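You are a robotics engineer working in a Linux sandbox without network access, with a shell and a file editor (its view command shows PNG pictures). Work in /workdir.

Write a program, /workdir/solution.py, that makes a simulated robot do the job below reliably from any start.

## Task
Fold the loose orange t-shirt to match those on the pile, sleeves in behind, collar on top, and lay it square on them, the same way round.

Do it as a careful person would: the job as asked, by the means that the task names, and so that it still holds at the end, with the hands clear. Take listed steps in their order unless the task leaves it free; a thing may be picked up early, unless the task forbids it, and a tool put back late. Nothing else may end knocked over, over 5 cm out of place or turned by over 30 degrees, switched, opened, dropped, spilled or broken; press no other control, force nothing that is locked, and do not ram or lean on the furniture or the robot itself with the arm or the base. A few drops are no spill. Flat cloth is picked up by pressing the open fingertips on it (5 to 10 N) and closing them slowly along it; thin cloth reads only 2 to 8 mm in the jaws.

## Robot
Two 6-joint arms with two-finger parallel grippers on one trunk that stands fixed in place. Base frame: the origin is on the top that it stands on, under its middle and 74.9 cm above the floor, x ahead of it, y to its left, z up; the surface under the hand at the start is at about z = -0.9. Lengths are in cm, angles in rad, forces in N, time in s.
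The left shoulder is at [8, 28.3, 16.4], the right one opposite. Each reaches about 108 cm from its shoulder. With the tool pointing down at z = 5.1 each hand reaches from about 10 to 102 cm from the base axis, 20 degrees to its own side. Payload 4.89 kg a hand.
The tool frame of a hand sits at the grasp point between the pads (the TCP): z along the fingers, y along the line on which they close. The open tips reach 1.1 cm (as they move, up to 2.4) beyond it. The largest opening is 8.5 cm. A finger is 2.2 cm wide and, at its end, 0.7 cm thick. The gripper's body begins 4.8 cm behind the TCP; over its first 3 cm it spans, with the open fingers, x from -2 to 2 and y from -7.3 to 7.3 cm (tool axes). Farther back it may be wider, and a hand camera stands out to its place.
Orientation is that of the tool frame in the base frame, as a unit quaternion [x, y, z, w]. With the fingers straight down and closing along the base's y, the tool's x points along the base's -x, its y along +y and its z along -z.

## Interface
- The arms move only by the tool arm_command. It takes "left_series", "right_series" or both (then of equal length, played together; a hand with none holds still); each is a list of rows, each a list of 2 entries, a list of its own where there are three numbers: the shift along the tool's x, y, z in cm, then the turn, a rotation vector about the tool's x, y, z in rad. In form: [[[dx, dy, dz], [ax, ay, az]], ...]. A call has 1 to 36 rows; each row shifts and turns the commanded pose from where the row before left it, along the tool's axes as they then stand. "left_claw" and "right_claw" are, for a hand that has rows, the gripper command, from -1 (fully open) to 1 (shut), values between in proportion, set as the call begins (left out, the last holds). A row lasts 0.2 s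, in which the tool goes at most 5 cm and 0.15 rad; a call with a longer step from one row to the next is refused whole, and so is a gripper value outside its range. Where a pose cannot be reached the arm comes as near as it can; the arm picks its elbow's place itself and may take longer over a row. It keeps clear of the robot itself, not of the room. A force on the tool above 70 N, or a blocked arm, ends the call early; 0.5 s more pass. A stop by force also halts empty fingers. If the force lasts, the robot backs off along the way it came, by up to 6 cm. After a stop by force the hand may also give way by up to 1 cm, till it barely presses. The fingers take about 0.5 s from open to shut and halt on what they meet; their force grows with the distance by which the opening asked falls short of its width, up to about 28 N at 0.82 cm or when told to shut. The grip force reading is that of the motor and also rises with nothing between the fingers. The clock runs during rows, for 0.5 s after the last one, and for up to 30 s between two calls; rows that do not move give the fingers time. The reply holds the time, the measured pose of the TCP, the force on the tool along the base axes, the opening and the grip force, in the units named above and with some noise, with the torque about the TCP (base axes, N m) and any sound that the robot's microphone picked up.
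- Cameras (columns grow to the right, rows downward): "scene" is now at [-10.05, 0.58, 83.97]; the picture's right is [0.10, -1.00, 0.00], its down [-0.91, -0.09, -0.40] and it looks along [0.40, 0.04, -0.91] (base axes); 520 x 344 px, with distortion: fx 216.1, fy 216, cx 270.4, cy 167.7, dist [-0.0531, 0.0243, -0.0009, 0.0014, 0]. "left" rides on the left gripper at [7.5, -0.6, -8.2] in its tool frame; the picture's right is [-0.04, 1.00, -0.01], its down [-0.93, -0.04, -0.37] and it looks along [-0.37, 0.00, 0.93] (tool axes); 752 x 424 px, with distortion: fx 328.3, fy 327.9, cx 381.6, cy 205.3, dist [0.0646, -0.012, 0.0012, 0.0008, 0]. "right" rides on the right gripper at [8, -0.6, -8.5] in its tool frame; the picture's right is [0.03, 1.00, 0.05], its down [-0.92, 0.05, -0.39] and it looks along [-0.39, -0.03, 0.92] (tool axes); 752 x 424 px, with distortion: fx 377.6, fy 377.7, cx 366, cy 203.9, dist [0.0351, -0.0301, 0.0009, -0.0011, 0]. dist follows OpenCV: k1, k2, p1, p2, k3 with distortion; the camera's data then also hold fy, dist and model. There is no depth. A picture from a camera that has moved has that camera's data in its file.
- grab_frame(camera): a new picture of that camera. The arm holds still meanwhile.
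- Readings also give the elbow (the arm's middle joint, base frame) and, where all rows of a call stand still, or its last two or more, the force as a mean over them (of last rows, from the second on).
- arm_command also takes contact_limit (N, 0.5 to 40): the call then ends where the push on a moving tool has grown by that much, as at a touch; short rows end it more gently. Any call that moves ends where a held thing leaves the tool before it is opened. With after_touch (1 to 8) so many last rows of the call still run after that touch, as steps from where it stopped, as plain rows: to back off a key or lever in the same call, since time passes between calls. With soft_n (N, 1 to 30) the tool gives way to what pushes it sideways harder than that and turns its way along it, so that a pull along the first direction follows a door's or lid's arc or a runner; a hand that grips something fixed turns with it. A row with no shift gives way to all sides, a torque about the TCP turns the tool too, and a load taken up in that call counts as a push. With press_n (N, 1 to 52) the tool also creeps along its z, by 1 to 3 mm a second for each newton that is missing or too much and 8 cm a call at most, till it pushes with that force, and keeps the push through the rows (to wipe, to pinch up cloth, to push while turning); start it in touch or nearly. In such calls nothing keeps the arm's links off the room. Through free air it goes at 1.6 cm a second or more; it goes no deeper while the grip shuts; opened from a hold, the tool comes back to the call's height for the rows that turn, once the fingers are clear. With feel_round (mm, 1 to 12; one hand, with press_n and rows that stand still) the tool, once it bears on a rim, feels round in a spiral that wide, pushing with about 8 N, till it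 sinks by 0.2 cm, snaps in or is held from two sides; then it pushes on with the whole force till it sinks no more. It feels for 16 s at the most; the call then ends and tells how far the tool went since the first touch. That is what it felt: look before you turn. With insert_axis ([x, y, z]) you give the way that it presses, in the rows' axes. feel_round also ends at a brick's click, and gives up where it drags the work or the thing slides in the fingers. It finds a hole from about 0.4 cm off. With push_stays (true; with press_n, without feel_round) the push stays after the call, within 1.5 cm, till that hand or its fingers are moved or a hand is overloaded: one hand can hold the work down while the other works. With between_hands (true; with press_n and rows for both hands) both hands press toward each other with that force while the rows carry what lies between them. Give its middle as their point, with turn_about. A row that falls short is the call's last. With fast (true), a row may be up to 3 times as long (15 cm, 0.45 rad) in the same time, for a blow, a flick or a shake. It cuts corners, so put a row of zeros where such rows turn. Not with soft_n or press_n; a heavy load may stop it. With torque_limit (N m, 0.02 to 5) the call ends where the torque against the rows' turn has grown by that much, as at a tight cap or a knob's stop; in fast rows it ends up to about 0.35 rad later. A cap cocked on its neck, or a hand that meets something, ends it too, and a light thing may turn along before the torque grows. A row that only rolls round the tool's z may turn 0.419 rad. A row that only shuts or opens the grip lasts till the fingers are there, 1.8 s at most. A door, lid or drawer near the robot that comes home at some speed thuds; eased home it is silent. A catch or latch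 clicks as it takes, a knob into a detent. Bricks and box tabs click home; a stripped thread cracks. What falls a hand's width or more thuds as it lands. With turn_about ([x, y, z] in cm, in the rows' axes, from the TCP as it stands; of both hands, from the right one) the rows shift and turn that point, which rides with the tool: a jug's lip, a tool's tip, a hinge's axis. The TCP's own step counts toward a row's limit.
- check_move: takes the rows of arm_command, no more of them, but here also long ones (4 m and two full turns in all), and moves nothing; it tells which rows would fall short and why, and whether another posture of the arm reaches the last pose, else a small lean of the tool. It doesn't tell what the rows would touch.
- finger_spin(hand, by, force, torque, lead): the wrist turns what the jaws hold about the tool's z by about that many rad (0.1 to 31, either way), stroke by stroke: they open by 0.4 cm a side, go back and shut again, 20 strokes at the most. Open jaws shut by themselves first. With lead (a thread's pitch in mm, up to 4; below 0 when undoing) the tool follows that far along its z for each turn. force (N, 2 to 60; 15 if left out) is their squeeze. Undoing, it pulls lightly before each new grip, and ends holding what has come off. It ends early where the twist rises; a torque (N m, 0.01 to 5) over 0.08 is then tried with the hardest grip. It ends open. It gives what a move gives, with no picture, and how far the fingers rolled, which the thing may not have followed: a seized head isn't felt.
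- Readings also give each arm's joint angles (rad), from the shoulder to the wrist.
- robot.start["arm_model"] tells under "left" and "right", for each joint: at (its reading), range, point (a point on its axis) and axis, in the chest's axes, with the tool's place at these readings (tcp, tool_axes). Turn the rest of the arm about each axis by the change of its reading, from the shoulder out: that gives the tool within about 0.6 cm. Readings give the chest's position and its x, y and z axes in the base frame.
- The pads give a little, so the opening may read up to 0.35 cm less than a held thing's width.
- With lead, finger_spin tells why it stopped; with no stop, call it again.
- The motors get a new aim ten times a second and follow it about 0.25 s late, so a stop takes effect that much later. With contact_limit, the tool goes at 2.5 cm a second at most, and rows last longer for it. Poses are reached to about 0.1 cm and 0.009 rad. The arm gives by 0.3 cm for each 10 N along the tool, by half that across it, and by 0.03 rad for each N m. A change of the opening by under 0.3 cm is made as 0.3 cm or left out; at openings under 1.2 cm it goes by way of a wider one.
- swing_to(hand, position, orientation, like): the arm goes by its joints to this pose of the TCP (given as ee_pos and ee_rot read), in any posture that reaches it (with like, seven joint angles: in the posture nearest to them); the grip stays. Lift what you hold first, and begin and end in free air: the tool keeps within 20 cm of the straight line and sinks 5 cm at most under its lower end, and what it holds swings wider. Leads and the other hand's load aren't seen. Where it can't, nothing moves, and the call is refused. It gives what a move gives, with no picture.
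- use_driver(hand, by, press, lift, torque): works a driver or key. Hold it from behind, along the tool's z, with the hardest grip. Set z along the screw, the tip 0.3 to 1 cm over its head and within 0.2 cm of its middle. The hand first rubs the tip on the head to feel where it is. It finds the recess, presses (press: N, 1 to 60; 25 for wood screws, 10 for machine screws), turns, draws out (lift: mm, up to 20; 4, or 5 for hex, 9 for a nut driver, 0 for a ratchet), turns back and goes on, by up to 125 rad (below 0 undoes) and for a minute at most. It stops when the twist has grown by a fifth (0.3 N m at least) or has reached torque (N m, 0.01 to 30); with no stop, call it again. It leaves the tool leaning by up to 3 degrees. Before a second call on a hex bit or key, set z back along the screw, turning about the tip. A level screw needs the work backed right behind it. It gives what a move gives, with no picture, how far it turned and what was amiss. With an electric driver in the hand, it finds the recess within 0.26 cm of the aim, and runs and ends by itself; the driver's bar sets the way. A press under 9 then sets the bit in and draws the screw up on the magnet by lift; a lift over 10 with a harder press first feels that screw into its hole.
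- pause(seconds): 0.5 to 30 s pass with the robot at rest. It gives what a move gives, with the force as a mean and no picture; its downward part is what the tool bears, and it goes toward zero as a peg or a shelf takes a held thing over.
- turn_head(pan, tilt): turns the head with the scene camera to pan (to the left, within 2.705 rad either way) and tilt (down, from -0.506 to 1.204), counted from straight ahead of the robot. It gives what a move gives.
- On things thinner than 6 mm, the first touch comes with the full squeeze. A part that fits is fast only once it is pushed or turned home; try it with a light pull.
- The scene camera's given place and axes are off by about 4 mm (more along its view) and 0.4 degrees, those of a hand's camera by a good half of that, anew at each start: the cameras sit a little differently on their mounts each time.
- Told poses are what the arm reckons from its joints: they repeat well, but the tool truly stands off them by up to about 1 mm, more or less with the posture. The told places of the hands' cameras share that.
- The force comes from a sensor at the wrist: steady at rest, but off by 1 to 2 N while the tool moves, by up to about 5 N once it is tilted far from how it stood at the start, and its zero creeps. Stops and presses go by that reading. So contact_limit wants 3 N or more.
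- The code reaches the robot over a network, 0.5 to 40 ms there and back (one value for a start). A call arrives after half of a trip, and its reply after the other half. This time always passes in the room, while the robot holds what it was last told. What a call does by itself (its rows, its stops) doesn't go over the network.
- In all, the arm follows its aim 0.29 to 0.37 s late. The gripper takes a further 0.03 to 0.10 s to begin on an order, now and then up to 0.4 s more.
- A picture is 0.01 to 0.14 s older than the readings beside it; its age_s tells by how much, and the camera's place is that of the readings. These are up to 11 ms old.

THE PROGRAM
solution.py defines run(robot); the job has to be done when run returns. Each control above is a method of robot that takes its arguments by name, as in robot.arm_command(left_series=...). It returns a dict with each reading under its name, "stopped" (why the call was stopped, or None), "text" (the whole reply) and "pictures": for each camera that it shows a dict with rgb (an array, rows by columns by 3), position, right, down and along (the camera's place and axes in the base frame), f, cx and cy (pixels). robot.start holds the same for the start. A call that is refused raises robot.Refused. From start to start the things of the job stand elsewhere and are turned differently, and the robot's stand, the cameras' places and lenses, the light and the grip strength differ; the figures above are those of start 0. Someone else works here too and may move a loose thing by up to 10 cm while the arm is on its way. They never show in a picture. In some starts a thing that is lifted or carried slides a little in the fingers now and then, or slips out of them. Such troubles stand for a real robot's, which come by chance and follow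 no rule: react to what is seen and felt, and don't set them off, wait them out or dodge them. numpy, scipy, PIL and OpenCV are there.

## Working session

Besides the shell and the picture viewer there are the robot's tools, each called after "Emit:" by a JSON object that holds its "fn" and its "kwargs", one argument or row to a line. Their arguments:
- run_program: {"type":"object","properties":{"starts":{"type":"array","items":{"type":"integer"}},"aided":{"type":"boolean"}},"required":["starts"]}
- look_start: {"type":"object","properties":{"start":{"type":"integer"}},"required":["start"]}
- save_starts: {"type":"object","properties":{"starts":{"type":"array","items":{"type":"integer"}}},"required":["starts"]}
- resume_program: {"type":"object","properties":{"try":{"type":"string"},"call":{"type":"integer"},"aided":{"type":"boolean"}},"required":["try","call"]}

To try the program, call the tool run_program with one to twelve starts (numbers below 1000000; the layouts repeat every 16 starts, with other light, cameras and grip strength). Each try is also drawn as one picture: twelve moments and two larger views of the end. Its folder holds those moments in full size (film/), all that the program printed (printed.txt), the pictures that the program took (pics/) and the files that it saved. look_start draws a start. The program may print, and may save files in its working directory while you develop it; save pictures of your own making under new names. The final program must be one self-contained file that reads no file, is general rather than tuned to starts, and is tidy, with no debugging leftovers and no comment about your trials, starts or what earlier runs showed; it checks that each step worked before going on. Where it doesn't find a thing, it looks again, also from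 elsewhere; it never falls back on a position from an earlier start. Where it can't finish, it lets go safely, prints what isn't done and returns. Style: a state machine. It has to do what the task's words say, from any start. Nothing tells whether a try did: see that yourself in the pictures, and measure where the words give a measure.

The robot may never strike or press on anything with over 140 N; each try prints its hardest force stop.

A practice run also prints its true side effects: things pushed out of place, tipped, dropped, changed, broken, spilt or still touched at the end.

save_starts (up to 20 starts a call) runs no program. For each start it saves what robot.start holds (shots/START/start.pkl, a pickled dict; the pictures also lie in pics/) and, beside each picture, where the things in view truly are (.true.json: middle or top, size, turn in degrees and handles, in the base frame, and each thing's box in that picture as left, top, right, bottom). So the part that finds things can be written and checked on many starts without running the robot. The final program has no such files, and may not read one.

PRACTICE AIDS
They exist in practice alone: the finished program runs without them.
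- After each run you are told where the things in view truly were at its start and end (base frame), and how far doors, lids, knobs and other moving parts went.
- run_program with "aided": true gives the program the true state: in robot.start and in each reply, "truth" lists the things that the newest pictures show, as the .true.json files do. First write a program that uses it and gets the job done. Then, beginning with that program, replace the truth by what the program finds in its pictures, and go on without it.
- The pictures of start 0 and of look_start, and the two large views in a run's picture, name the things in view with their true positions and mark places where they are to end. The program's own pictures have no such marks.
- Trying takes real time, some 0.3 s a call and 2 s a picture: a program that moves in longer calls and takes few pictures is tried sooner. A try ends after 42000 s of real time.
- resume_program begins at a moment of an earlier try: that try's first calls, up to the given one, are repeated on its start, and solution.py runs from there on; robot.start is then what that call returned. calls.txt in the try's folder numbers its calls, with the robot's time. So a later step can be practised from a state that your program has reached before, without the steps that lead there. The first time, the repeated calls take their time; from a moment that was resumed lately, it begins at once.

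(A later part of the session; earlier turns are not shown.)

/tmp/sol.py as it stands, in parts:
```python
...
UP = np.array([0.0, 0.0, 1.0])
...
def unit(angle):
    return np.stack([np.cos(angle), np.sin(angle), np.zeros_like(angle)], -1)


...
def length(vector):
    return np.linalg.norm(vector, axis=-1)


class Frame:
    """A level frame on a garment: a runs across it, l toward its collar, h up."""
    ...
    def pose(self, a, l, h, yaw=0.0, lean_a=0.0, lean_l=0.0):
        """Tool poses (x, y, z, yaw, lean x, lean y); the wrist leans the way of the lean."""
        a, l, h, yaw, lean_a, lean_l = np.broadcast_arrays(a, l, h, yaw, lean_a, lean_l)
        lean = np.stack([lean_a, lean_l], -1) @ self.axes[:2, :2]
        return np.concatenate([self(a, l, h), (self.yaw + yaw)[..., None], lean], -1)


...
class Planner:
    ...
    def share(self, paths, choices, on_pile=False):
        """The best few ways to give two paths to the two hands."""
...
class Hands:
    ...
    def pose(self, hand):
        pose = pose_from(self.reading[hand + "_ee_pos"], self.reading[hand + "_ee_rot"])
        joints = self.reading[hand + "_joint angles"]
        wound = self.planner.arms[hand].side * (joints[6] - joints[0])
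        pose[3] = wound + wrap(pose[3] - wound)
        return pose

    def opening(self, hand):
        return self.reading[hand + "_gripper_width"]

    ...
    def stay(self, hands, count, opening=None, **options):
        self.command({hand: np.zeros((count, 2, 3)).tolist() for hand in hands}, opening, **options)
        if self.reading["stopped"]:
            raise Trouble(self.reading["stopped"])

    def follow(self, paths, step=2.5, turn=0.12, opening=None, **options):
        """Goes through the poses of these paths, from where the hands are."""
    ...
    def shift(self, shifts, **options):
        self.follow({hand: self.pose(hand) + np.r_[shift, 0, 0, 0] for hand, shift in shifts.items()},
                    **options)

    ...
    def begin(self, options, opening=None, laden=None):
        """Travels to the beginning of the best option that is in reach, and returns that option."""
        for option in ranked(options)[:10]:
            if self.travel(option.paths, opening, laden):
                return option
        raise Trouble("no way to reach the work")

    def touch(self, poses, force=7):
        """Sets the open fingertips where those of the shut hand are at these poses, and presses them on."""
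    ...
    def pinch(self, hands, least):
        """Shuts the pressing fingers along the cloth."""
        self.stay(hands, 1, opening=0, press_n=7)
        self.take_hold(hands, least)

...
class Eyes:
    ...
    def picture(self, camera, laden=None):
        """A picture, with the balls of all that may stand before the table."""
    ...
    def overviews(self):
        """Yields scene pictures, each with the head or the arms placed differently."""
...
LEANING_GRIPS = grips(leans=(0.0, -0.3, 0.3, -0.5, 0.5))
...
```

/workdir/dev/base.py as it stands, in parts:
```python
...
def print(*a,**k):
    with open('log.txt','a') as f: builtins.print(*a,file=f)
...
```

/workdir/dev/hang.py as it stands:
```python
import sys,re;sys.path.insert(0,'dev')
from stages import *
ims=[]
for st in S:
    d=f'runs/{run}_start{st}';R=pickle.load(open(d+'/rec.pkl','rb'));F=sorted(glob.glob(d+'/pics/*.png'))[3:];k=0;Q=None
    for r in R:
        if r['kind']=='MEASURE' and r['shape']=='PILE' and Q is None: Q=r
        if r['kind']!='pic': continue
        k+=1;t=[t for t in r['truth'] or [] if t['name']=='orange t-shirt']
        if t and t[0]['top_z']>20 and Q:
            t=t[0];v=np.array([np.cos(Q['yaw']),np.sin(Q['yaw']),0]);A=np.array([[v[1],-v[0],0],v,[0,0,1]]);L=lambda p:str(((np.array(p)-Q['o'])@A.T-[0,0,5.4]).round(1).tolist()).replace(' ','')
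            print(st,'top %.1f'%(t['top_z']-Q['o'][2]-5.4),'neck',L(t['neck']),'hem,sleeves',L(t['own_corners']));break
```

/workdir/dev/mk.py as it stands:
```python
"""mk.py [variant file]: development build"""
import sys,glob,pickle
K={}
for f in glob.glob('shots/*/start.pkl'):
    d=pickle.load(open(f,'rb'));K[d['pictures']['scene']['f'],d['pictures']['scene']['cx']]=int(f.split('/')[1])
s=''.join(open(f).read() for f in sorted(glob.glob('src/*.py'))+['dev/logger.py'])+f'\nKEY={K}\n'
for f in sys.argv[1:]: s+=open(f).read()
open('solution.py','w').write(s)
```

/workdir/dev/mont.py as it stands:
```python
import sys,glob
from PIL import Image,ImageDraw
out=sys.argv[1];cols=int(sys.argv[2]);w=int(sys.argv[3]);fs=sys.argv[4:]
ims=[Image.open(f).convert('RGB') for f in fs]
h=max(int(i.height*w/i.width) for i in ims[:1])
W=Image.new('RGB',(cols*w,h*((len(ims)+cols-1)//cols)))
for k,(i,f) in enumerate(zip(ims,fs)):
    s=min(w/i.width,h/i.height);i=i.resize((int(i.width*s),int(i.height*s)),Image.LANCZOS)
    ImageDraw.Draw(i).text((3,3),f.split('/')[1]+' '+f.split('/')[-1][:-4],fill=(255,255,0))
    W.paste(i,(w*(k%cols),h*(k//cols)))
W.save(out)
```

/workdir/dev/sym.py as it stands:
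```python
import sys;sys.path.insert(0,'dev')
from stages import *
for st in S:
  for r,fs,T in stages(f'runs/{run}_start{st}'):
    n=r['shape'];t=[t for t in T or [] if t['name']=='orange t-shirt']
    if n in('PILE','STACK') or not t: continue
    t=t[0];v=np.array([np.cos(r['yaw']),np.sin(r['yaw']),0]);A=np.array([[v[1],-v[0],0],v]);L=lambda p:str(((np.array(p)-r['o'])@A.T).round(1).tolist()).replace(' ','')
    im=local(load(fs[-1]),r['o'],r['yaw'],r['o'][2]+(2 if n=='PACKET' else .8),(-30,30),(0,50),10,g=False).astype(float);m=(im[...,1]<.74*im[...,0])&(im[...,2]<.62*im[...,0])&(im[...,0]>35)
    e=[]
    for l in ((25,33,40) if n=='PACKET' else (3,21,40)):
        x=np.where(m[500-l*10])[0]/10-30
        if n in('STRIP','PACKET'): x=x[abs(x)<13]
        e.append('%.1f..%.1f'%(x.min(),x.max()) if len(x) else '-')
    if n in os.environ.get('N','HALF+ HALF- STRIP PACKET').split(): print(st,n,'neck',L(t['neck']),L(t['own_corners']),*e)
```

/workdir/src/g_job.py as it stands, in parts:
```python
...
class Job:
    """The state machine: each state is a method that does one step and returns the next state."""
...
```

```bash
cd /workdir; cat > dev/v17.py <<'E'
def _variant(k):
    i=(k-3)//16
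    def exp(s):
        H=s.hands;next(s.eyes.overviews())
        W=Frame([43,-6,-.55],np.radians(75))
        paths=[W.pose(0,8.5,[10,2.6],0,0,.3),W.pose(-1,-7,[14,7.8],0,0,-.3)]
        paths=H.begin(s.planner.share(paths,LEANING_GRIPS,True),5).paths
        H.touch({'left':paths['left'][1]});H.pinch(['left'],0)
        p=paths['right'][1].copy();H.follow({'right':p});p[2]-=2.2;H.follow({'right':p},step=.5)
        for w in (4,3,2,0): H.shift({'right':.1*UP},opening=w)
        H.holding=[]
        d=[unit(np.radians(80.)),unit(np.radians(20.))+.3*UP,UP+.3*unit(np.radians(80.)),unit(np.radians(150.))+.2*UP][i%4];d=d/length(d)
        H.shift({'left':2*UP});out=[]
        try:
          for j in range(16):
            H.shift({'left':1.3*d},step=.7)
            if i>=4 and length(H.reading['left_force'])>4:
                c=H.pose('left');u=np.cross(d,[.3,.5,.8]);u/=length(u);v=np.cross(d,u)
                H.follow({'left':np.array([c+np.r_[2*(np.cos(t)*u+np.sin(t)*v),0,0,0] for t in np.arange(0,13,1.57)]+[c])},step=4)
            f=length(H.reading['left_force']);out.append('%.0f'%f)
            if f>40: break
        except Trouble as e: out.append(str(e)[:60])
        print(*out,H.opening('left'),H.opening('right'));s.eyes.picture('scene');s.eyes.picture('left');s.eyes.picture('right')
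        s.left_to_do=None
    Job.survey=exp
E
python dev/mk.py dev/v17.py
```

```text
(no output)
```

Emit:
{"fn": "run_program", "kwargs": {
  "starts": [3,19,35,51,67,83,99,115],
  "aided": true
}}

```text
start 3: the program ran to its end; ended at 29 s after 26 calls; force stops 0; side effects: shirt pile is still touched; returned tee is still touched; picture: runs/018_start3/film.png
truly, at the start (base frame, cm): orange t-shirt middle [37.5, 17.7, -0.2], its own corners (two of the hem, then the upper outer ends) [[17.9, 38.2, -0.5], [11.8, 5.7, -0.5], [44.5, -8.3, 3.5], [53.3, 40.2, -0.2]], the middle of its top edge [57.2, 13.9, -0.5], 100% lying open; folded orange t-shirt middle [35.7, -14.9, 4.3]; folded orange t-shirt middle [35.6, -14.3, 2.3]; folded orange t-shirt middle [35.3, -15.0, 0.3]
truly, at the end (base frame, cm): orange t-shirt middle [38.8, 17.4, 0.1], its own corners (two of the hem, then the upper outer ends) [[18.2, 35.8, -0.5], [15.7, 2.5, -0.5], [45.0, -3.9, 3.2], [54.2, 39.0, -0.2]], the middle of its top edge [56.7, 12.7, -0.5], 89% lying open; folded orange t-shirt middle [37.3, -12.9, 3.9]; folded orange t-shirt middle [35.9, -14.1, 2.0]; folded orange t-shirt middle [35.5, -14.9, 0.2]
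1 1 2 2 stopped in row 1 (right hand): the held thing left the tool; 0.36 0.0
The shirt lies folded on the pile.

start 19: the program ran to its end; ended at 40 s after 37 calls; force stops 0; side effects: shirt pile was pushed out of place; shirt pile is still touched; returned tee is still touched; picture: runs/018_start19/film.png
truly, at the start (base frame, cm): orange t-shirt middle [37.5, 17.6, -0.2], its own corners (two of the hem, then the upper outer ends) [[17.9, 38.2, -0.5], [11.8, 5.7, -0.5], [44.5, -8.3, 3.5], [53.3, 40.2, -0.2]], the middle of its top edge [57.2, 13.9, -0.5], 100% lying open; folded orange t-shirt middle [35.7, -14.9, 4.3]; folded orange t-shirt middle [35.6, -14.3, 2.3]; folded orange t-shirt middle [35.3, -15.0, 0.3]
truly, at the end (base frame, cm): orange t-shirt middle [49.6, 15.6, 1.4], its own corners (two of the hem, then the upper outer ends) [[24.3, 24.0, -0.5], [36.5, -5.0, -0.5], [55.2, -2.3, 5.7], [53.5, 38.6, -0.2]], the middle of its top edge [61.1, 13.3, -0.5], 74% lying open; folded orange t-shirt middle [41.9, -8.7, 4.3]; folded orange t-shirt middle [35.9, -14.2, 2.1]; folded orange t-shirt middle [35.4, -14.9, 0.2]
2 2 2 3 3 4 6 7 9 11 14 17 10 12 15 18 0.49 0.0
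The shirt lies folded on the pile.

start 35: the program ran to its end; ended at 39 s after 37 calls; force stops 0; side effects: shirt pile was pushed out of place; shirt pile is still touched; returned tee is still touched; picture: runs/018_start35/film.png
truly, at the start (base frame, cm): orange t-shirt middle [37.5, 17.6, -0.2], its own corners (two of the hem, then the upper outer ends) [[17.9, 38.2, -0.5], [11.8, 5.7, -0.5], [44.5, -8.3, 3.5], [53.3, 40.2, -0.2]], the middle of its top edge [57.2, 13.9, -0.5], 100% lying open; folded orange t-shirt middle [35.7, -14.9, 4.3]; folded orange t-shirt middle [35.6, -14.3, 2.3]; folded orange t-shirt middle [35.3, -15.0, 0.3]
truly, at the end (base frame, cm): orange t-shirt middle [42.0, 14.0, 6.6], its own corners (two of the hem, then the upper outer ends) [[21.4, 26.9, -0.5], [28.8, -5.5, 0.1], [45.2, -1.8, 14.4], [58.1, 28.5, -0.1]], the middle of its top edge [51.0, 6.8, 8.7], 63% lying open; folded orange t-shirt middle [38.4, -10.9, 6.9]; folded orange t-shirt middle [35.9, -14.2, 2.1]; folded orange t-shirt middle [35.4, -14.9, 0.2]
0 1 1 1 2 3 4 5 7 3 4 6 7 8 11 13 0.36 0.0
The shirt lies folded on the pile.

start 51: the program ran to its end; ended at 40 s after 35 calls; force stops 0; side effects: shirt pile is still touched; returned tee is still touched; picture: runs/018_start51/film.png
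truly, at the start (base frame, cm): orange t-shirt middle [37.5, 17.7, -0.2], its own corners (two of the hem, then the upper outer ends) [[17.9, 38.2, -0.5], [11.8, 5.7, -0.5], [44.5, -8.3, 3.5], [53.3, 40.2, -0.2]], the middle of its top edge [57.2, 13.9, -0.5], 100% lying open; folded orange t-shirt middle [35.7, -14.9, 4.3]; folded orange t-shirt middle [35.6, -14.3, 2.3]; folded orange t-shirt middle [35.3, -15.0, 0.3]
truly, at the end (base frame, cm): orange t-shirt middle [34.4, 18.2, 0.9], its own corners (two of the hem, then the upper outer ends) [[18.2, 36.2, -0.5], [13.7, 3.4, -0.5], [36.3, -0.3, 4.0], [54.8, 36.6, 0.0]], the middle of its top edge [43.2, 13.6, -0.5], 70% lying open; folded orange t-shirt middle [36.7, -12.3, 4.0]; folded orange t-shirt middle [35.8, -14.1, 2.0]; folded orange t-shirt middle [35.4, -14.9, 0.2]
1 1 1 1 1 1 2 3 4 5 6 8 10 stopped in row 2 (right hand): the held thing left the tool; 0.57 0.0
The shirt lies folded on the pile.

start 67: the program ran to its end; ended at 71 s after 48 calls; force stops 0; side effects: shirt pile was pushed out of place; shirt pile is still touched; returned tee is still touched; picture: runs/018_start67/film.png
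truly, at the start (base frame, cm): orange t-shirt middle [37.5, 17.6, -0.2], its own corners (two of the hem, then the upper outer ends) [[17.9, 38.2, -0.5], [11.8, 5.7, -0.5], [44.5, -8.3, 3.5], [53.3, 40.2, -0.2]], the middle of its top edge [57.2, 13.9, -0.5], 100% lying open; folded orange t-shirt middle [35.7, -14.9, 4.3]; folded orange t-shirt middle [35.6, -14.3, 2.3]; folded orange t-shirt middle [35.3, -15.0, 0.3]
truly, at the end (base frame, cm): orange t-shirt middle [39.5, 22.8, 0.2], its own corners (two of the hem, then the upper outer ends) [[16.4, 34.7, -0.5], [24.9, 2.7, -0.5], [46.4, 7.3, 2.1], [52.5, 42.0, -0.4]], the middle of its top edge [52.2, 18.3, -0.5], 70% lying open; folded orange t-shirt middle [38.7, -6.8, 3.4]; folded orange t-shirt middle [36.0, -13.7, 2.0]; folded orange t-shirt middle [35.6, -14.6, 0.2]
0 1 2 3 3 4 6 4 6 8 10 13 16 18 22 25 0.4 0.0
The shirt lies folded on the pile.

start 83: the program ran to its end; ended at 45 s after 33 calls; force stops 0; side effects: shirt pile is still touched; picture: runs/018_start83/film.png
truly, at the start (base frame, cm): orange t-shirt middle [37.5, 17.6, -0.2], its own corners (two of the hem, then the upper outer ends) [[17.9, 38.2, -0.5], [11.8, 5.7, -0.5], [44.5, -8.3, 3.5], [53.3, 40.2, -0.2]], the middle of its top edge [57.2, 13.9, -0.5], 100% lying open; folded orange t-shirt middle [35.7, -14.9, 4.3]; folded orange t-shirt middle [35.6, -14.3, 2.3]; folded orange t-shirt middle [35.3, -15.0, 0.3]
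truly, at the end (base frame, cm): orange t-shirt middle [43.1, 13.2, 0.1], its own corners (two of the hem, then the upper outer ends) [[20.8, 29.1, -0.5], [24.7, -3.8, -0.5], [46.7, -9.2, 3.2], [56.7, 35.4, -0.2]], the middle of its top edge [60.0, 10.1, -0.5], 85% lying open; folded orange t-shirt middle [37.0, -13.5, 3.9]; folded orange t-shirt middle [35.7, -14.3, 2.1]; folded orange t-shirt middle [35.4, -15.0, 0.2]
2 1 1 2 4 4 4 5 stopped in row 6 (left hand): the held thing left the tool;  0.0 0.0
The shirt lies folded on the pile.

start 99: the program ran to its end; ended at 44 s after 34 calls; force stops 0; side effects: shirt pile is still touched; picture: runs/018_start99/film.png
truly, at the start (base frame, cm): orange t-shirt middle [37.5, 17.6, -0.2], its own corners (two of the hem, then the upper outer ends) [[17.9, 38.2, -0.5], [11.8, 5.7, -0.5], [44.5, -8.3, 3.5], [53.3, 40.2, -0.2]], the middle of its top edge [57.2, 13.9, -0.5], 100% lying open; folded orange t-shirt middle [35.7, -14.9, 4.3]; folded orange t-shirt middle [35.6, -14.3, 2.3]; folded orange t-shirt middle [35.3, -15.0, 0.3]
truly, at the end (base frame, cm): orange t-shirt middle [39.6, 13.5, 0.3], its own corners (two of the hem, then the upper outer ends) [[19.7, 32.2, -0.4], [18.2, -0.9, -0.2], [45.5, -8.3, 3.6], [55.6, 33.1, -0.3]], the middle of its top edge [53.6, 7.5, 0.1], 85% lying open; folded orange t-shirt middle [36.8, -14.6, 4.0]; folded orange t-shirt middle [35.8, -14.3, 2.1]; folded orange t-shirt middle [35.4, -15.0, 0.2]
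1 1 1 1 3 3 3 3 4 4 stopped in row 4 (left hand): the held thing left the tool;  0.0 0.0
The shirt lies folded on the pile.

start 115: the program ran to its end; ended at 55 s after 40 calls; force stops 0; side effects: shirt pile is still touched; returned tee is still touched; picture: runs/018_start115/film.png
truly, at the start (base frame, cm): orange t-shirt middle [37.5, 17.6, -0.2], its own corners (two of the hem, then the upper outer ends) [[17.9, 38.2, -0.5], [11.8, 5.7, -0.5], [44.5, -8.3, 3.5], [53.3, 40.2, -0.2]], the middle of its top edge [57.2, 13.9, -0.5], 100% lying open; folded orange t-shirt middle [35.7, -14.9, 4.3]; folded orange t-shirt middle [35.6, -14.3, 2.3]; folded orange t-shirt middle [35.3, -15.0, 0.3]
truly, at the end (base frame, cm): orange t-shirt middle [34.4, 17.5, 0.6], its own corners (two of the hem, then the upper outer ends) [[18.3, 36.0, -0.5], [13.8, 3.2, -0.1], [36.0, -0.4, 3.7], [55.7, 34.4, -0.1]], the middle of its top edge [43.7, 11.2, -0.5], 72% lying open; folded orange t-shirt middle [36.1, -12.4, 4.0]; folded orange t-shirt middle [35.8, -14.2, 2.0]; folded orange t-shirt middle [35.4, -15.0, 0.2]
1 1 1 2 2 3 4 3 5 6 8 10 stopped in row 7 (right hand): the held thing left the tool; 0.35 0.0
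The shirt lies folded on the pile.
```

```bash
cd /workdir; python dev/mont.py /tmp/m.png 2 752 $(for s in 19 35 67; do ls runs/018_start$s/pics/*left.png | tail -1;  ls runs/018_start$s/pics/*right.png | tail -1; done)
```

```text
(no output)
```

View /tmp/m.png

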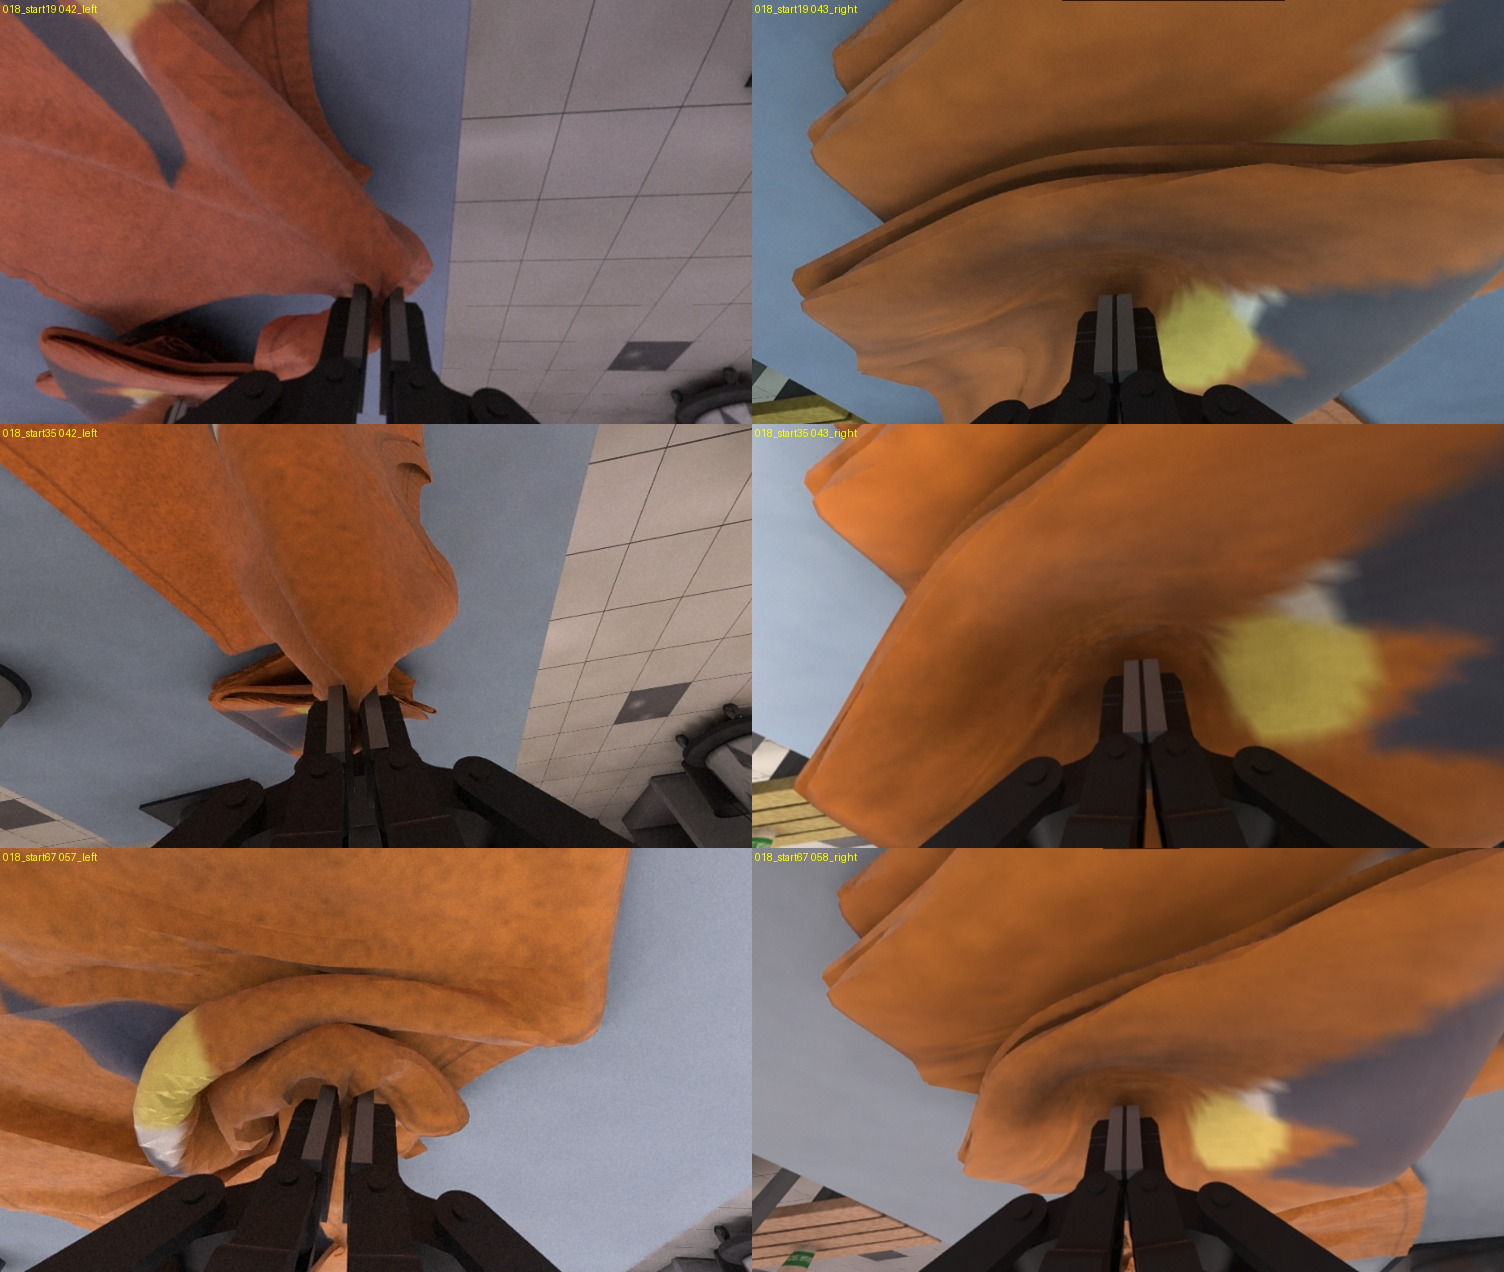

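```bash
cd /workdir; cat > dev/v19.py <<'E'
def _variant(k):
    i=(k-3)//16
    def exp(s):
        H=s.hands;next(s.eyes.overviews())
        W=Frame([43,-6,-.55],np.radians(75))
        paths=[W.pose(0,14,[10,2.6],0,0,.4),W.pose(-1,-3,[14,9],0,0,-.2)]
        paths=H.begin(s.planner.share(paths,LEANING_GRIPS,True),5).paths
        H.touch({'left':paths['left'][1]});H.pinch(['left'],0);H.holding=[];out=[]
        R=paths['right'][1]
        def go(*P,**k):
            for p in P:
                for _ in range(2):
                    try: H.follow({'right':np.r_[p,R[3:]]},step=1,**k);break
                    except Trouble as e: out.append('!')
            out.append('R%.0f'%length(H.reading['right_force']))
        H.stay(['right'],3,opening=0);H.shift({'left':UP+1.5*unit(1.4)})
        if i in(0,1):
            for xy in ((42,-5),(43,-7),(44,-8.5)): go((*xy,9),(*xy,[3.6,2.6][i]));go((*xy,9))
        if i==2:
            for xy in ((44,-3),(45.3,-5.5)): go((*xy,9),(*xy,2.3));go((xy[0]+2,xy[1]+2,2.0),(xy[0]+2,xy[1]+2,9))
        if i==3:
            for _ in range(2): go((40,-9,9),(40,-9,4.2));go((45,-3,3.2));go((45,-3,9))
        go((36,-13,10),(36,-13,5),opening=5)
        try:
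          for j in range(5):
            H.shift({'left':2*unit(1.4)},step=.7);out.append('%.0f'%length(H.reading['left_force']))
        except Trouble as e: out.append(str(e)[:60])
        print(*out);s.left_to_do=None
    Job.survey=exp
E
python dev/mk.py dev/v19.py
```

```text
(no output)
```

Emit:
{"fn": "run_program", "kwargs": {
  "starts": [3,19,35,51],
  "aided": true
}}

```text
start 3: the program ran to its end; ended at 45 s after 29 calls; force stops 0; side effects: shirt pile is still touched; returned tee is still touched; picture: runs/019_start3/film.png
truly, at the start (base frame, cm): orange t-shirt middle [37.5, 17.7, -0.2], its own corners (two of the hem, then the upper outer ends) [[17.9, 38.2, -0.5], [11.8, 5.7, -0.5], [44.5, -8.3, 3.5], [53.3, 40.2, -0.2]], the middle of its top edge [57.2, 13.9, -0.5], 100% lying open; folded orange t-shirt middle [35.7, -14.9, 4.3]; folded orange t-shirt middle [35.6, -14.3, 2.3]; folded orange t-shirt middle [35.3, -15.0, 0.3]
truly, at the end (base frame, cm): orange t-shirt middle [39.6, 20.0, 0.2], its own corners (two of the hem, then the upper outer ends) [[18.5, 36.1, -0.5], [19.5, 3.6, 0.5], [44.8, -0.5, 1.9], [54.7, 38.7, -0.2]], the middle of its top edge [55.3, 15.6, -0.5], 78% lying open; folded orange t-shirt middle [36.6, -12.3, 3.5]; folded orange t-shirt middle [35.8, -14.0, 1.9]; folded orange t-shirt middle [35.4, -14.9, 0.2]
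R7 R0 R8 R0 R7 R0 R4 1 3 4 6 9
The shirt lies folded on the pile.

start 19: the program ran to its end; ended at 44 s after 29 calls; force stops 0; side effects: shirt pile is still touched; returned tee is still touched; picture: runs/019_start19/film.png
truly, at the start (base frame, cm): orange t-shirt middle [37.5, 17.6, -0.2], its own corners (two of the hem, then the upper outer ends) [[17.9, 38.2, -0.5], [11.8, 5.7, -0.5], [44.5, -8.3, 3.5], [53.3, 40.2, -0.2]], the middle of its top edge [57.2, 13.9, -0.5], 100% lying open; folded orange t-shirt middle [35.7, -14.9, 4.3]; folded orange t-shirt middle [35.6, -14.3, 2.3]; folded orange t-shirt middle [35.3, -15.0, 0.3]
truly, at the end (base frame, cm): orange t-shirt middle [39.6, 20.3, 0.1], its own corners (two of the hem, then the upper outer ends) [[18.3, 36.3, -0.5], [19.7, 3.7, 0.6], [45.2, 0.0, 1.8], [54.5, 38.7, -0.2]], the middle of its top edge [56.8, 18.7, -0.3], 77% lying open; folded orange t-shirt middle [37.1, -11.3, 3.5]; folded orange t-shirt middle [35.9, -13.9, 1.9]; folded orange t-shirt middle [35.4, -14.8, 0.2]
R15 R1 R21 R1 R19 R1 R3 2 3 4 5 7
The shirt lies folded on the pile.

start 35: the program ran to its end; ended at 46 s after 28 calls; force stops 0; side effects: shirt pile was pushed out of place; shirt pile is still touched; returned tee is still touched; picture: runs/019_start35/film.png
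truly, at the start (base frame, cm): orange t-shirt middle [37.5, 17.6, -0.2], its own corners (two of the hem, then the upper outer ends) [[17.9, 38.2, -0.5], [11.8, 5.7, -0.5], [44.5, -8.3, 3.5], [53.3, 40.2, -0.2]], the middle of its top edge [57.2, 13.9, -0.5], 100% lying open; folded orange t-shirt middle [35.7, -14.9, 4.3]; folded orange t-shirt middle [35.6, -14.3, 2.3]; folded orange t-shirt middle [35.3, -15.0, 0.3]
truly, at the end (base frame, cm): orange t-shirt middle [39.9, 20.4, 0.3], its own corners (two of the hem, then the upper outer ends) [[18.6, 36.1, -0.5], [20.2, 3.2, 0.0], [46.8, 1.2, 1.7], [54.5, 39.1, -0.1]], the middle of its top edge [55.8, 16.1, 1.2], 78% lying open; folded orange t-shirt middle [35.9, -13.9, 1.9]; folded orange t-shirt middle [35.3, -14.9, 0.2]; folded orange t-shirt middle [39.1, -9.2, 3.3]
R2 R1 R7 R1 R7 1 1 1 2 3
The shirt lies folded on the pile.

start 51: the program ran to its end; ended at 49 s after 28 calls; force stops 0; side effects: shirt pile was pushed out of place; shirt pile is still touched; shirt pile is still touched; returned tee is still touched; picture: runs/019_start51/film.png
truly, at the start (base frame, cm): orange t-shirt middle [37.5, 17.7, -0.2], its own corners (two of the hem, then the upper outer ends) [[17.9, 38.2, -0.5], [11.8, 5.7, -0.5], [44.5, -8.3, 3.5], [53.3, 40.2, -0.2]], the middle of its top edge [57.2, 13.9, -0.5], 100% lying open; folded orange t-shirt middle [35.7, -14.9, 4.3]; folded orange t-shirt middle [35.6, -14.3, 2.3]; folded orange t-shirt middle [35.3, -15.0, 0.3]
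truly, at the end (base frame, cm): orange t-shirt middle [40.3, 20.1, 0.0], its own corners (two of the hem, then the upper outer ends) [[18.4, 35.7, -0.5], [20.4, 2.7, -0.1], [52.1, 2.9, 0.5], [54.6, 38.6, -0.2]], the middle of its top edge [54.8, 15.4, -0.5], 77% lying open; folded orange t-shirt middle [39.6, -9.7, 0.2]; folded orange t-shirt middle [41.9, -6.7, 1.7]; folded orange t-shirt middle [45.0, -3.2, 3.0]
R6 R15 R1 R4 R27 R2 R1 0 0 1 1 1
The shirt lies folded on the pile.
```

```bash
cd /workdir; N="HALF+ HALF- STRIP PACKET" python dev/sym.py 016 0 1 2 5 7 8 9 12 14 | awk '{c[$1$2]++; if (c[$1$2]==1) print}'; python dev/hang.py 016 0 1 2 4 8 9 12 14; grep -B8 -m1 "STATE let_go" runs/016_start4/log.txt | cut -c8-220 | sed 's/, tilt.*//'
```

```text
0 HALF+ neck [0.5,43.8] [[16.5,0.4],[-1.4,0.8],[6.4,35.4],[25.2,34.3]] -8.5..29.4 -8.7..29.9 -9.1..15.6
0 STRIP neck [1.3,43.1] [[2.1,0.8],[-1.0,0.4],[6.9,34.8],[-5.5,33.5]] -8.1..7.8 -8.1..8.4 -8.4..7.9
0 PACKET neck [1.4,43.6] [[1.2,42.9],[-1.3,42.6],[7.0,35.4],[-5.7,34.3]] -8.2..8.4 -8.2..8.1 -7.9..8.0
1 HALF+ neck [0.5,43.6] [[16.3,0.5],[-1.6,0.9],[7.1,35.2],[23.1,33.6]] -8.5..16.2 -8.4..16.2 -8.7..14.6
1 STRIP neck [0.5,42.8] [[1.2,0.5],[-1.4,0.3],[7.2,34.3],[-4.9,32.9]] -8.3..8.4 -8.5..8.6 -8.7..8.6
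1 PACKET neck [0.4,43.4] [[2.3,43.1],[-1.8,43.0],[7.1,35.0],[-5.1,33.4]] -8.4..8.6 -8.2..8.4 -8.2..8.2
2 HALF+ neck [-0.3,43.9] [[15.3,0.7],[-1.9,0.9],[7.2,35.6],[24.3,34.7]] -8.4..15.7 -8.5..15.8 -8.5..15.2
2 STRIP neck [0.5,43.0] [[3.4,0.1],[-1.4,0.1],[7.9,34.5],[-5.1,33.3]] -8.9..8.9 -8.8..8.7 -8.6..8.8
2 PACKET neck [0.7,42.8] [[3.7,42.4],[-0.4,42.8],[7.9,34.3],[-5.0,33.2]] -8.8..9.2 -8.7..8.7 -8.3..8.7
5 HALF- neck [-0.2,43.3] [[1.8,0.3],[-16.5,0.2],[-25.0,34.6],[-6.4,35.0]] -16.5..8.8 -16.4..8.7 -15.4..8.8
5 STRIP neck [-0.5,42.9] [[2.2,0.1],[-3.7,0.5],[5.9,33.9],[-6.4,34.5]] -9.1..9.1 -8.7..8.8 -8.2..8.6
5 PACKET neck [-0.4,43.3] [[2.4,42.9],[-2.3,42.9],[6.2,34.3],[-6.3,34.9]] -8.9..8.9 -8.8..8.9 -8.0..8.6
7 HALF+ neck [0.7,43.4] [[16.8,0.1],[-1.3,0.6],[7.1,35.4],[25.6,34.5]] -8.5..16.2 -8.6..16.3 -8.7..15.5
7 STRIP neck [0.9,43.3] [[1.9,0.7],[-1.0,0.6],[7.4,35.3],[-5.9,34.4]] -8.3..8.1 -8.3..8.4 -8.4..8.4
7 PACKET neck [1.1,43.7] [[1.4,43.3],[-1.6,43.1],[7.4,35.7],[-6.1,35.1]] -8.3..8.5 -8.2..8.2 -8.1..8.2
8 HALF+ neck [0.1,43.8] [[15.2,0.5],[-1.3,1.4],[6.9,36.0],[24.4,34.5]] -8.0..15.5 -8.7..15.8 -8.4..15.1
8 STRIP neck [0.2,42.1] [[3.3,-0.5],[-1.1,-0.1],[6.9,33.8],[-5.6,32.6]] -8.2..8.5 -8.7..8.5 -8.5..8.8
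8 PACKET neck [-0.2,42.8] [[3.3,43.5],[-1.4,43.5],[6.4,34.5],[-6.0,33.4]] -8.7..8.8 -8.7..8.8 -8.4..8.5
9 HALF+ neck [0.1,43.1] [[16.3,0.5],[-1.1,0.5],[6.7,35.7],[24.2,34.4]] -7.9..16.5 -7.9..16.4 -8.7..14.4
9 STRIP neck [0.4,42.4] [[2.4,0.6],[-1.2,0.3],[6.8,34.8],[-4.6,33.7]] -8.5..8.5 -8.4..8.5 -8.7..8.9
9 PACKET neck [0.4,42.9] [[2.3,42.8],[-2.4,42.6],[6.8,35.3],[-4.7,34.0]] -8.2..8.3 -8.3..8.4 -8.4..8.5
12 HALF+ neck [0.6,43.6] [[16.4,0.5],[-1.4,0.8],[7.1,35.4],[24.8,34.0]] -8.1..16.4 -8.6..16.3 -8.7..15.2
12 STRIP neck [1.0,43.0] [[2.3,0.4],[-1.3,0.4],[7.3,34.7],[-5.6,32.4]] -8.2..8.6 -8.6..8.6 -8.2..8.3
12 PACKET neck [0.4,43.3] [[2.1,42.9],[-2.3,42.7],[6.9,35.3],[-6.2,32.7]] -8.8..8.7 -8.3..8.5 -8.2..8.4
14 HALF+ neck [1.1,42.9] [[17.1,-0.1],[-0.6,0.4],[7.8,34.6],[25.9,34.2]] -7.8..16.7 -7.6..16.6 -8.2..15.4
14 STRIP neck [0.6,42.5] [[2.1,0.4],[-1.2,0.2],[6.9,34.2],[-6.2,33.4]] -7.9..7.1 -8.0..8.2 -8.1..8.0
14 PACKET neck [0.7,43.0] [[0.6,42.2],[-2.0,43.3],[7.0,34.6],[-6.3,33.9]] -8.1..8.2 -7.9..7.9 -7.9..7.8
0 top 24.3 neck [-1.5,44.6,2.1] hem,sleeves [[-2.2,43.7,4.2],[0.6,40.9,4.4],[-5.6,48.1,10.6],[5.4,43.6,11.6]]
1 top 23.6 neck [-0.5,43.2,2.2] hem,sleeves [[-1.9,42.3,2.9],[1.6,42.7,3.4],[-3.8,47.8,9.9],[5.0,43.9,12.3]]
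2 top 24.2 neck [-1.4,46.6,4.5] hem,sleeves [[-3.1,42.6,5.4],[0.6,45.0,5.4],[-6.9,44.0,13.1],[5.1,44.0,14.7]]
4 top 23.7 neck [0.4,46.1,2.6] hem,sleeves [[-2.0,45.8,3.3],[0.2,41.7,3.2],[-5.1,45.2,12.1],[4.6,44.4,10.3]]
8 top 23.6 neck [1.3,45.7,3.6] hem,sleeves [[-2.7,43.0,4.2],[1.2,41.7,4.9],[-5.0,44.8,11.5],[6.0,43.6,14.3]]
9 top 24.6 neck [-0.5,45.8,3.1] hem,sleeves [[-3.2,43.7,4.1],[1.3,41.6,3.9],[-5.5,46.2,10.7],[3.9,43.7,12.1]]
12 top 23.5 neck [-0.4,47.3,3.8] hem,sleeves [[-2.2,44.1,5.2],[1.8,43.6,5.0],[-6.4,45.1,12.2],[5.9,41.9,14.9]]
14 top 24.0 neck [-1.0,44.2,2.8] hem,sleeves [[-1.4,42.6,4.4],[0.4,40.9,3.6],[-5.6,47.6,10.9],[5.5,45.0,11.9]]
35 t=66 {'left_series': 13, 'left_claw': 0.06, 'right_series': 13, 'right_claw': 0.06}  | l [32.66, 20.88, 10.16] F[0.6, 0.1, 0.2] w4.0 | r [16.22, -8.46, 10.04] F[0.1, -0.1, 0.7] w4.0 
BEGIN 0.5 {'left': [[0.8, 0.4, 0.3], [0.8, 0.4, 0.3]], 'right': [[0.8, 0.0, 0.0], [0.8, 0.0, 0.0]]}
36 t=67 {'left_series': 3, 'right_series': 3}  | l [33.41, 21.55, 4.21] F[0.4, 0.3, -0.2] w4.0 | r [16.1, -8.62, 4.34] F[0.1, 0.1, 0.8] w4.0 
37 t=69 {'contact_limit': 6, 'left_series': 4, 'right_series': 4}  | l [32.92, 20.94, 2.77] F[0.9, 0.1, 0.4] w4.0 | r [16.13, -8.51, 2.66] F[0.4, 0.5, 0.5] w4.0 
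38 t=70 {'press_n': 7, 'left_series': 5, 'right_series': 5}  | l [32.84, 20.77, 2.39] F[1.4, 0.5, 7.4] w4.03 | r [16.14, -8.47, 2.18] F[-0.6, -0.3, 6.2] w4.03 
39 pic scene
40 t=72 {'press_n': 7, 'left_series': 1, 'left_claw': 1.0, 'right_series': 1, 'right_claw': 1.0}  | l [32.88, 20.72, 2.56] F[0.8, -1.3, 8.2] w0.0 | r [16.17, -8.43, 2.39] F[0.4, 0.6, 3.1] w0.32 
41 t=72 {'left_series': 1, 'left_claw': 1.0, 'right_series': 1, 'right_claw': 1.0}  | l [32.72, 20.78, 2.79] F[0.9, 0.0, -0.1] w0.0 | r [16.15, -8.55, 2.59] F[0.2, -0.1, 0.0] w0.32 
STATE let_go
```

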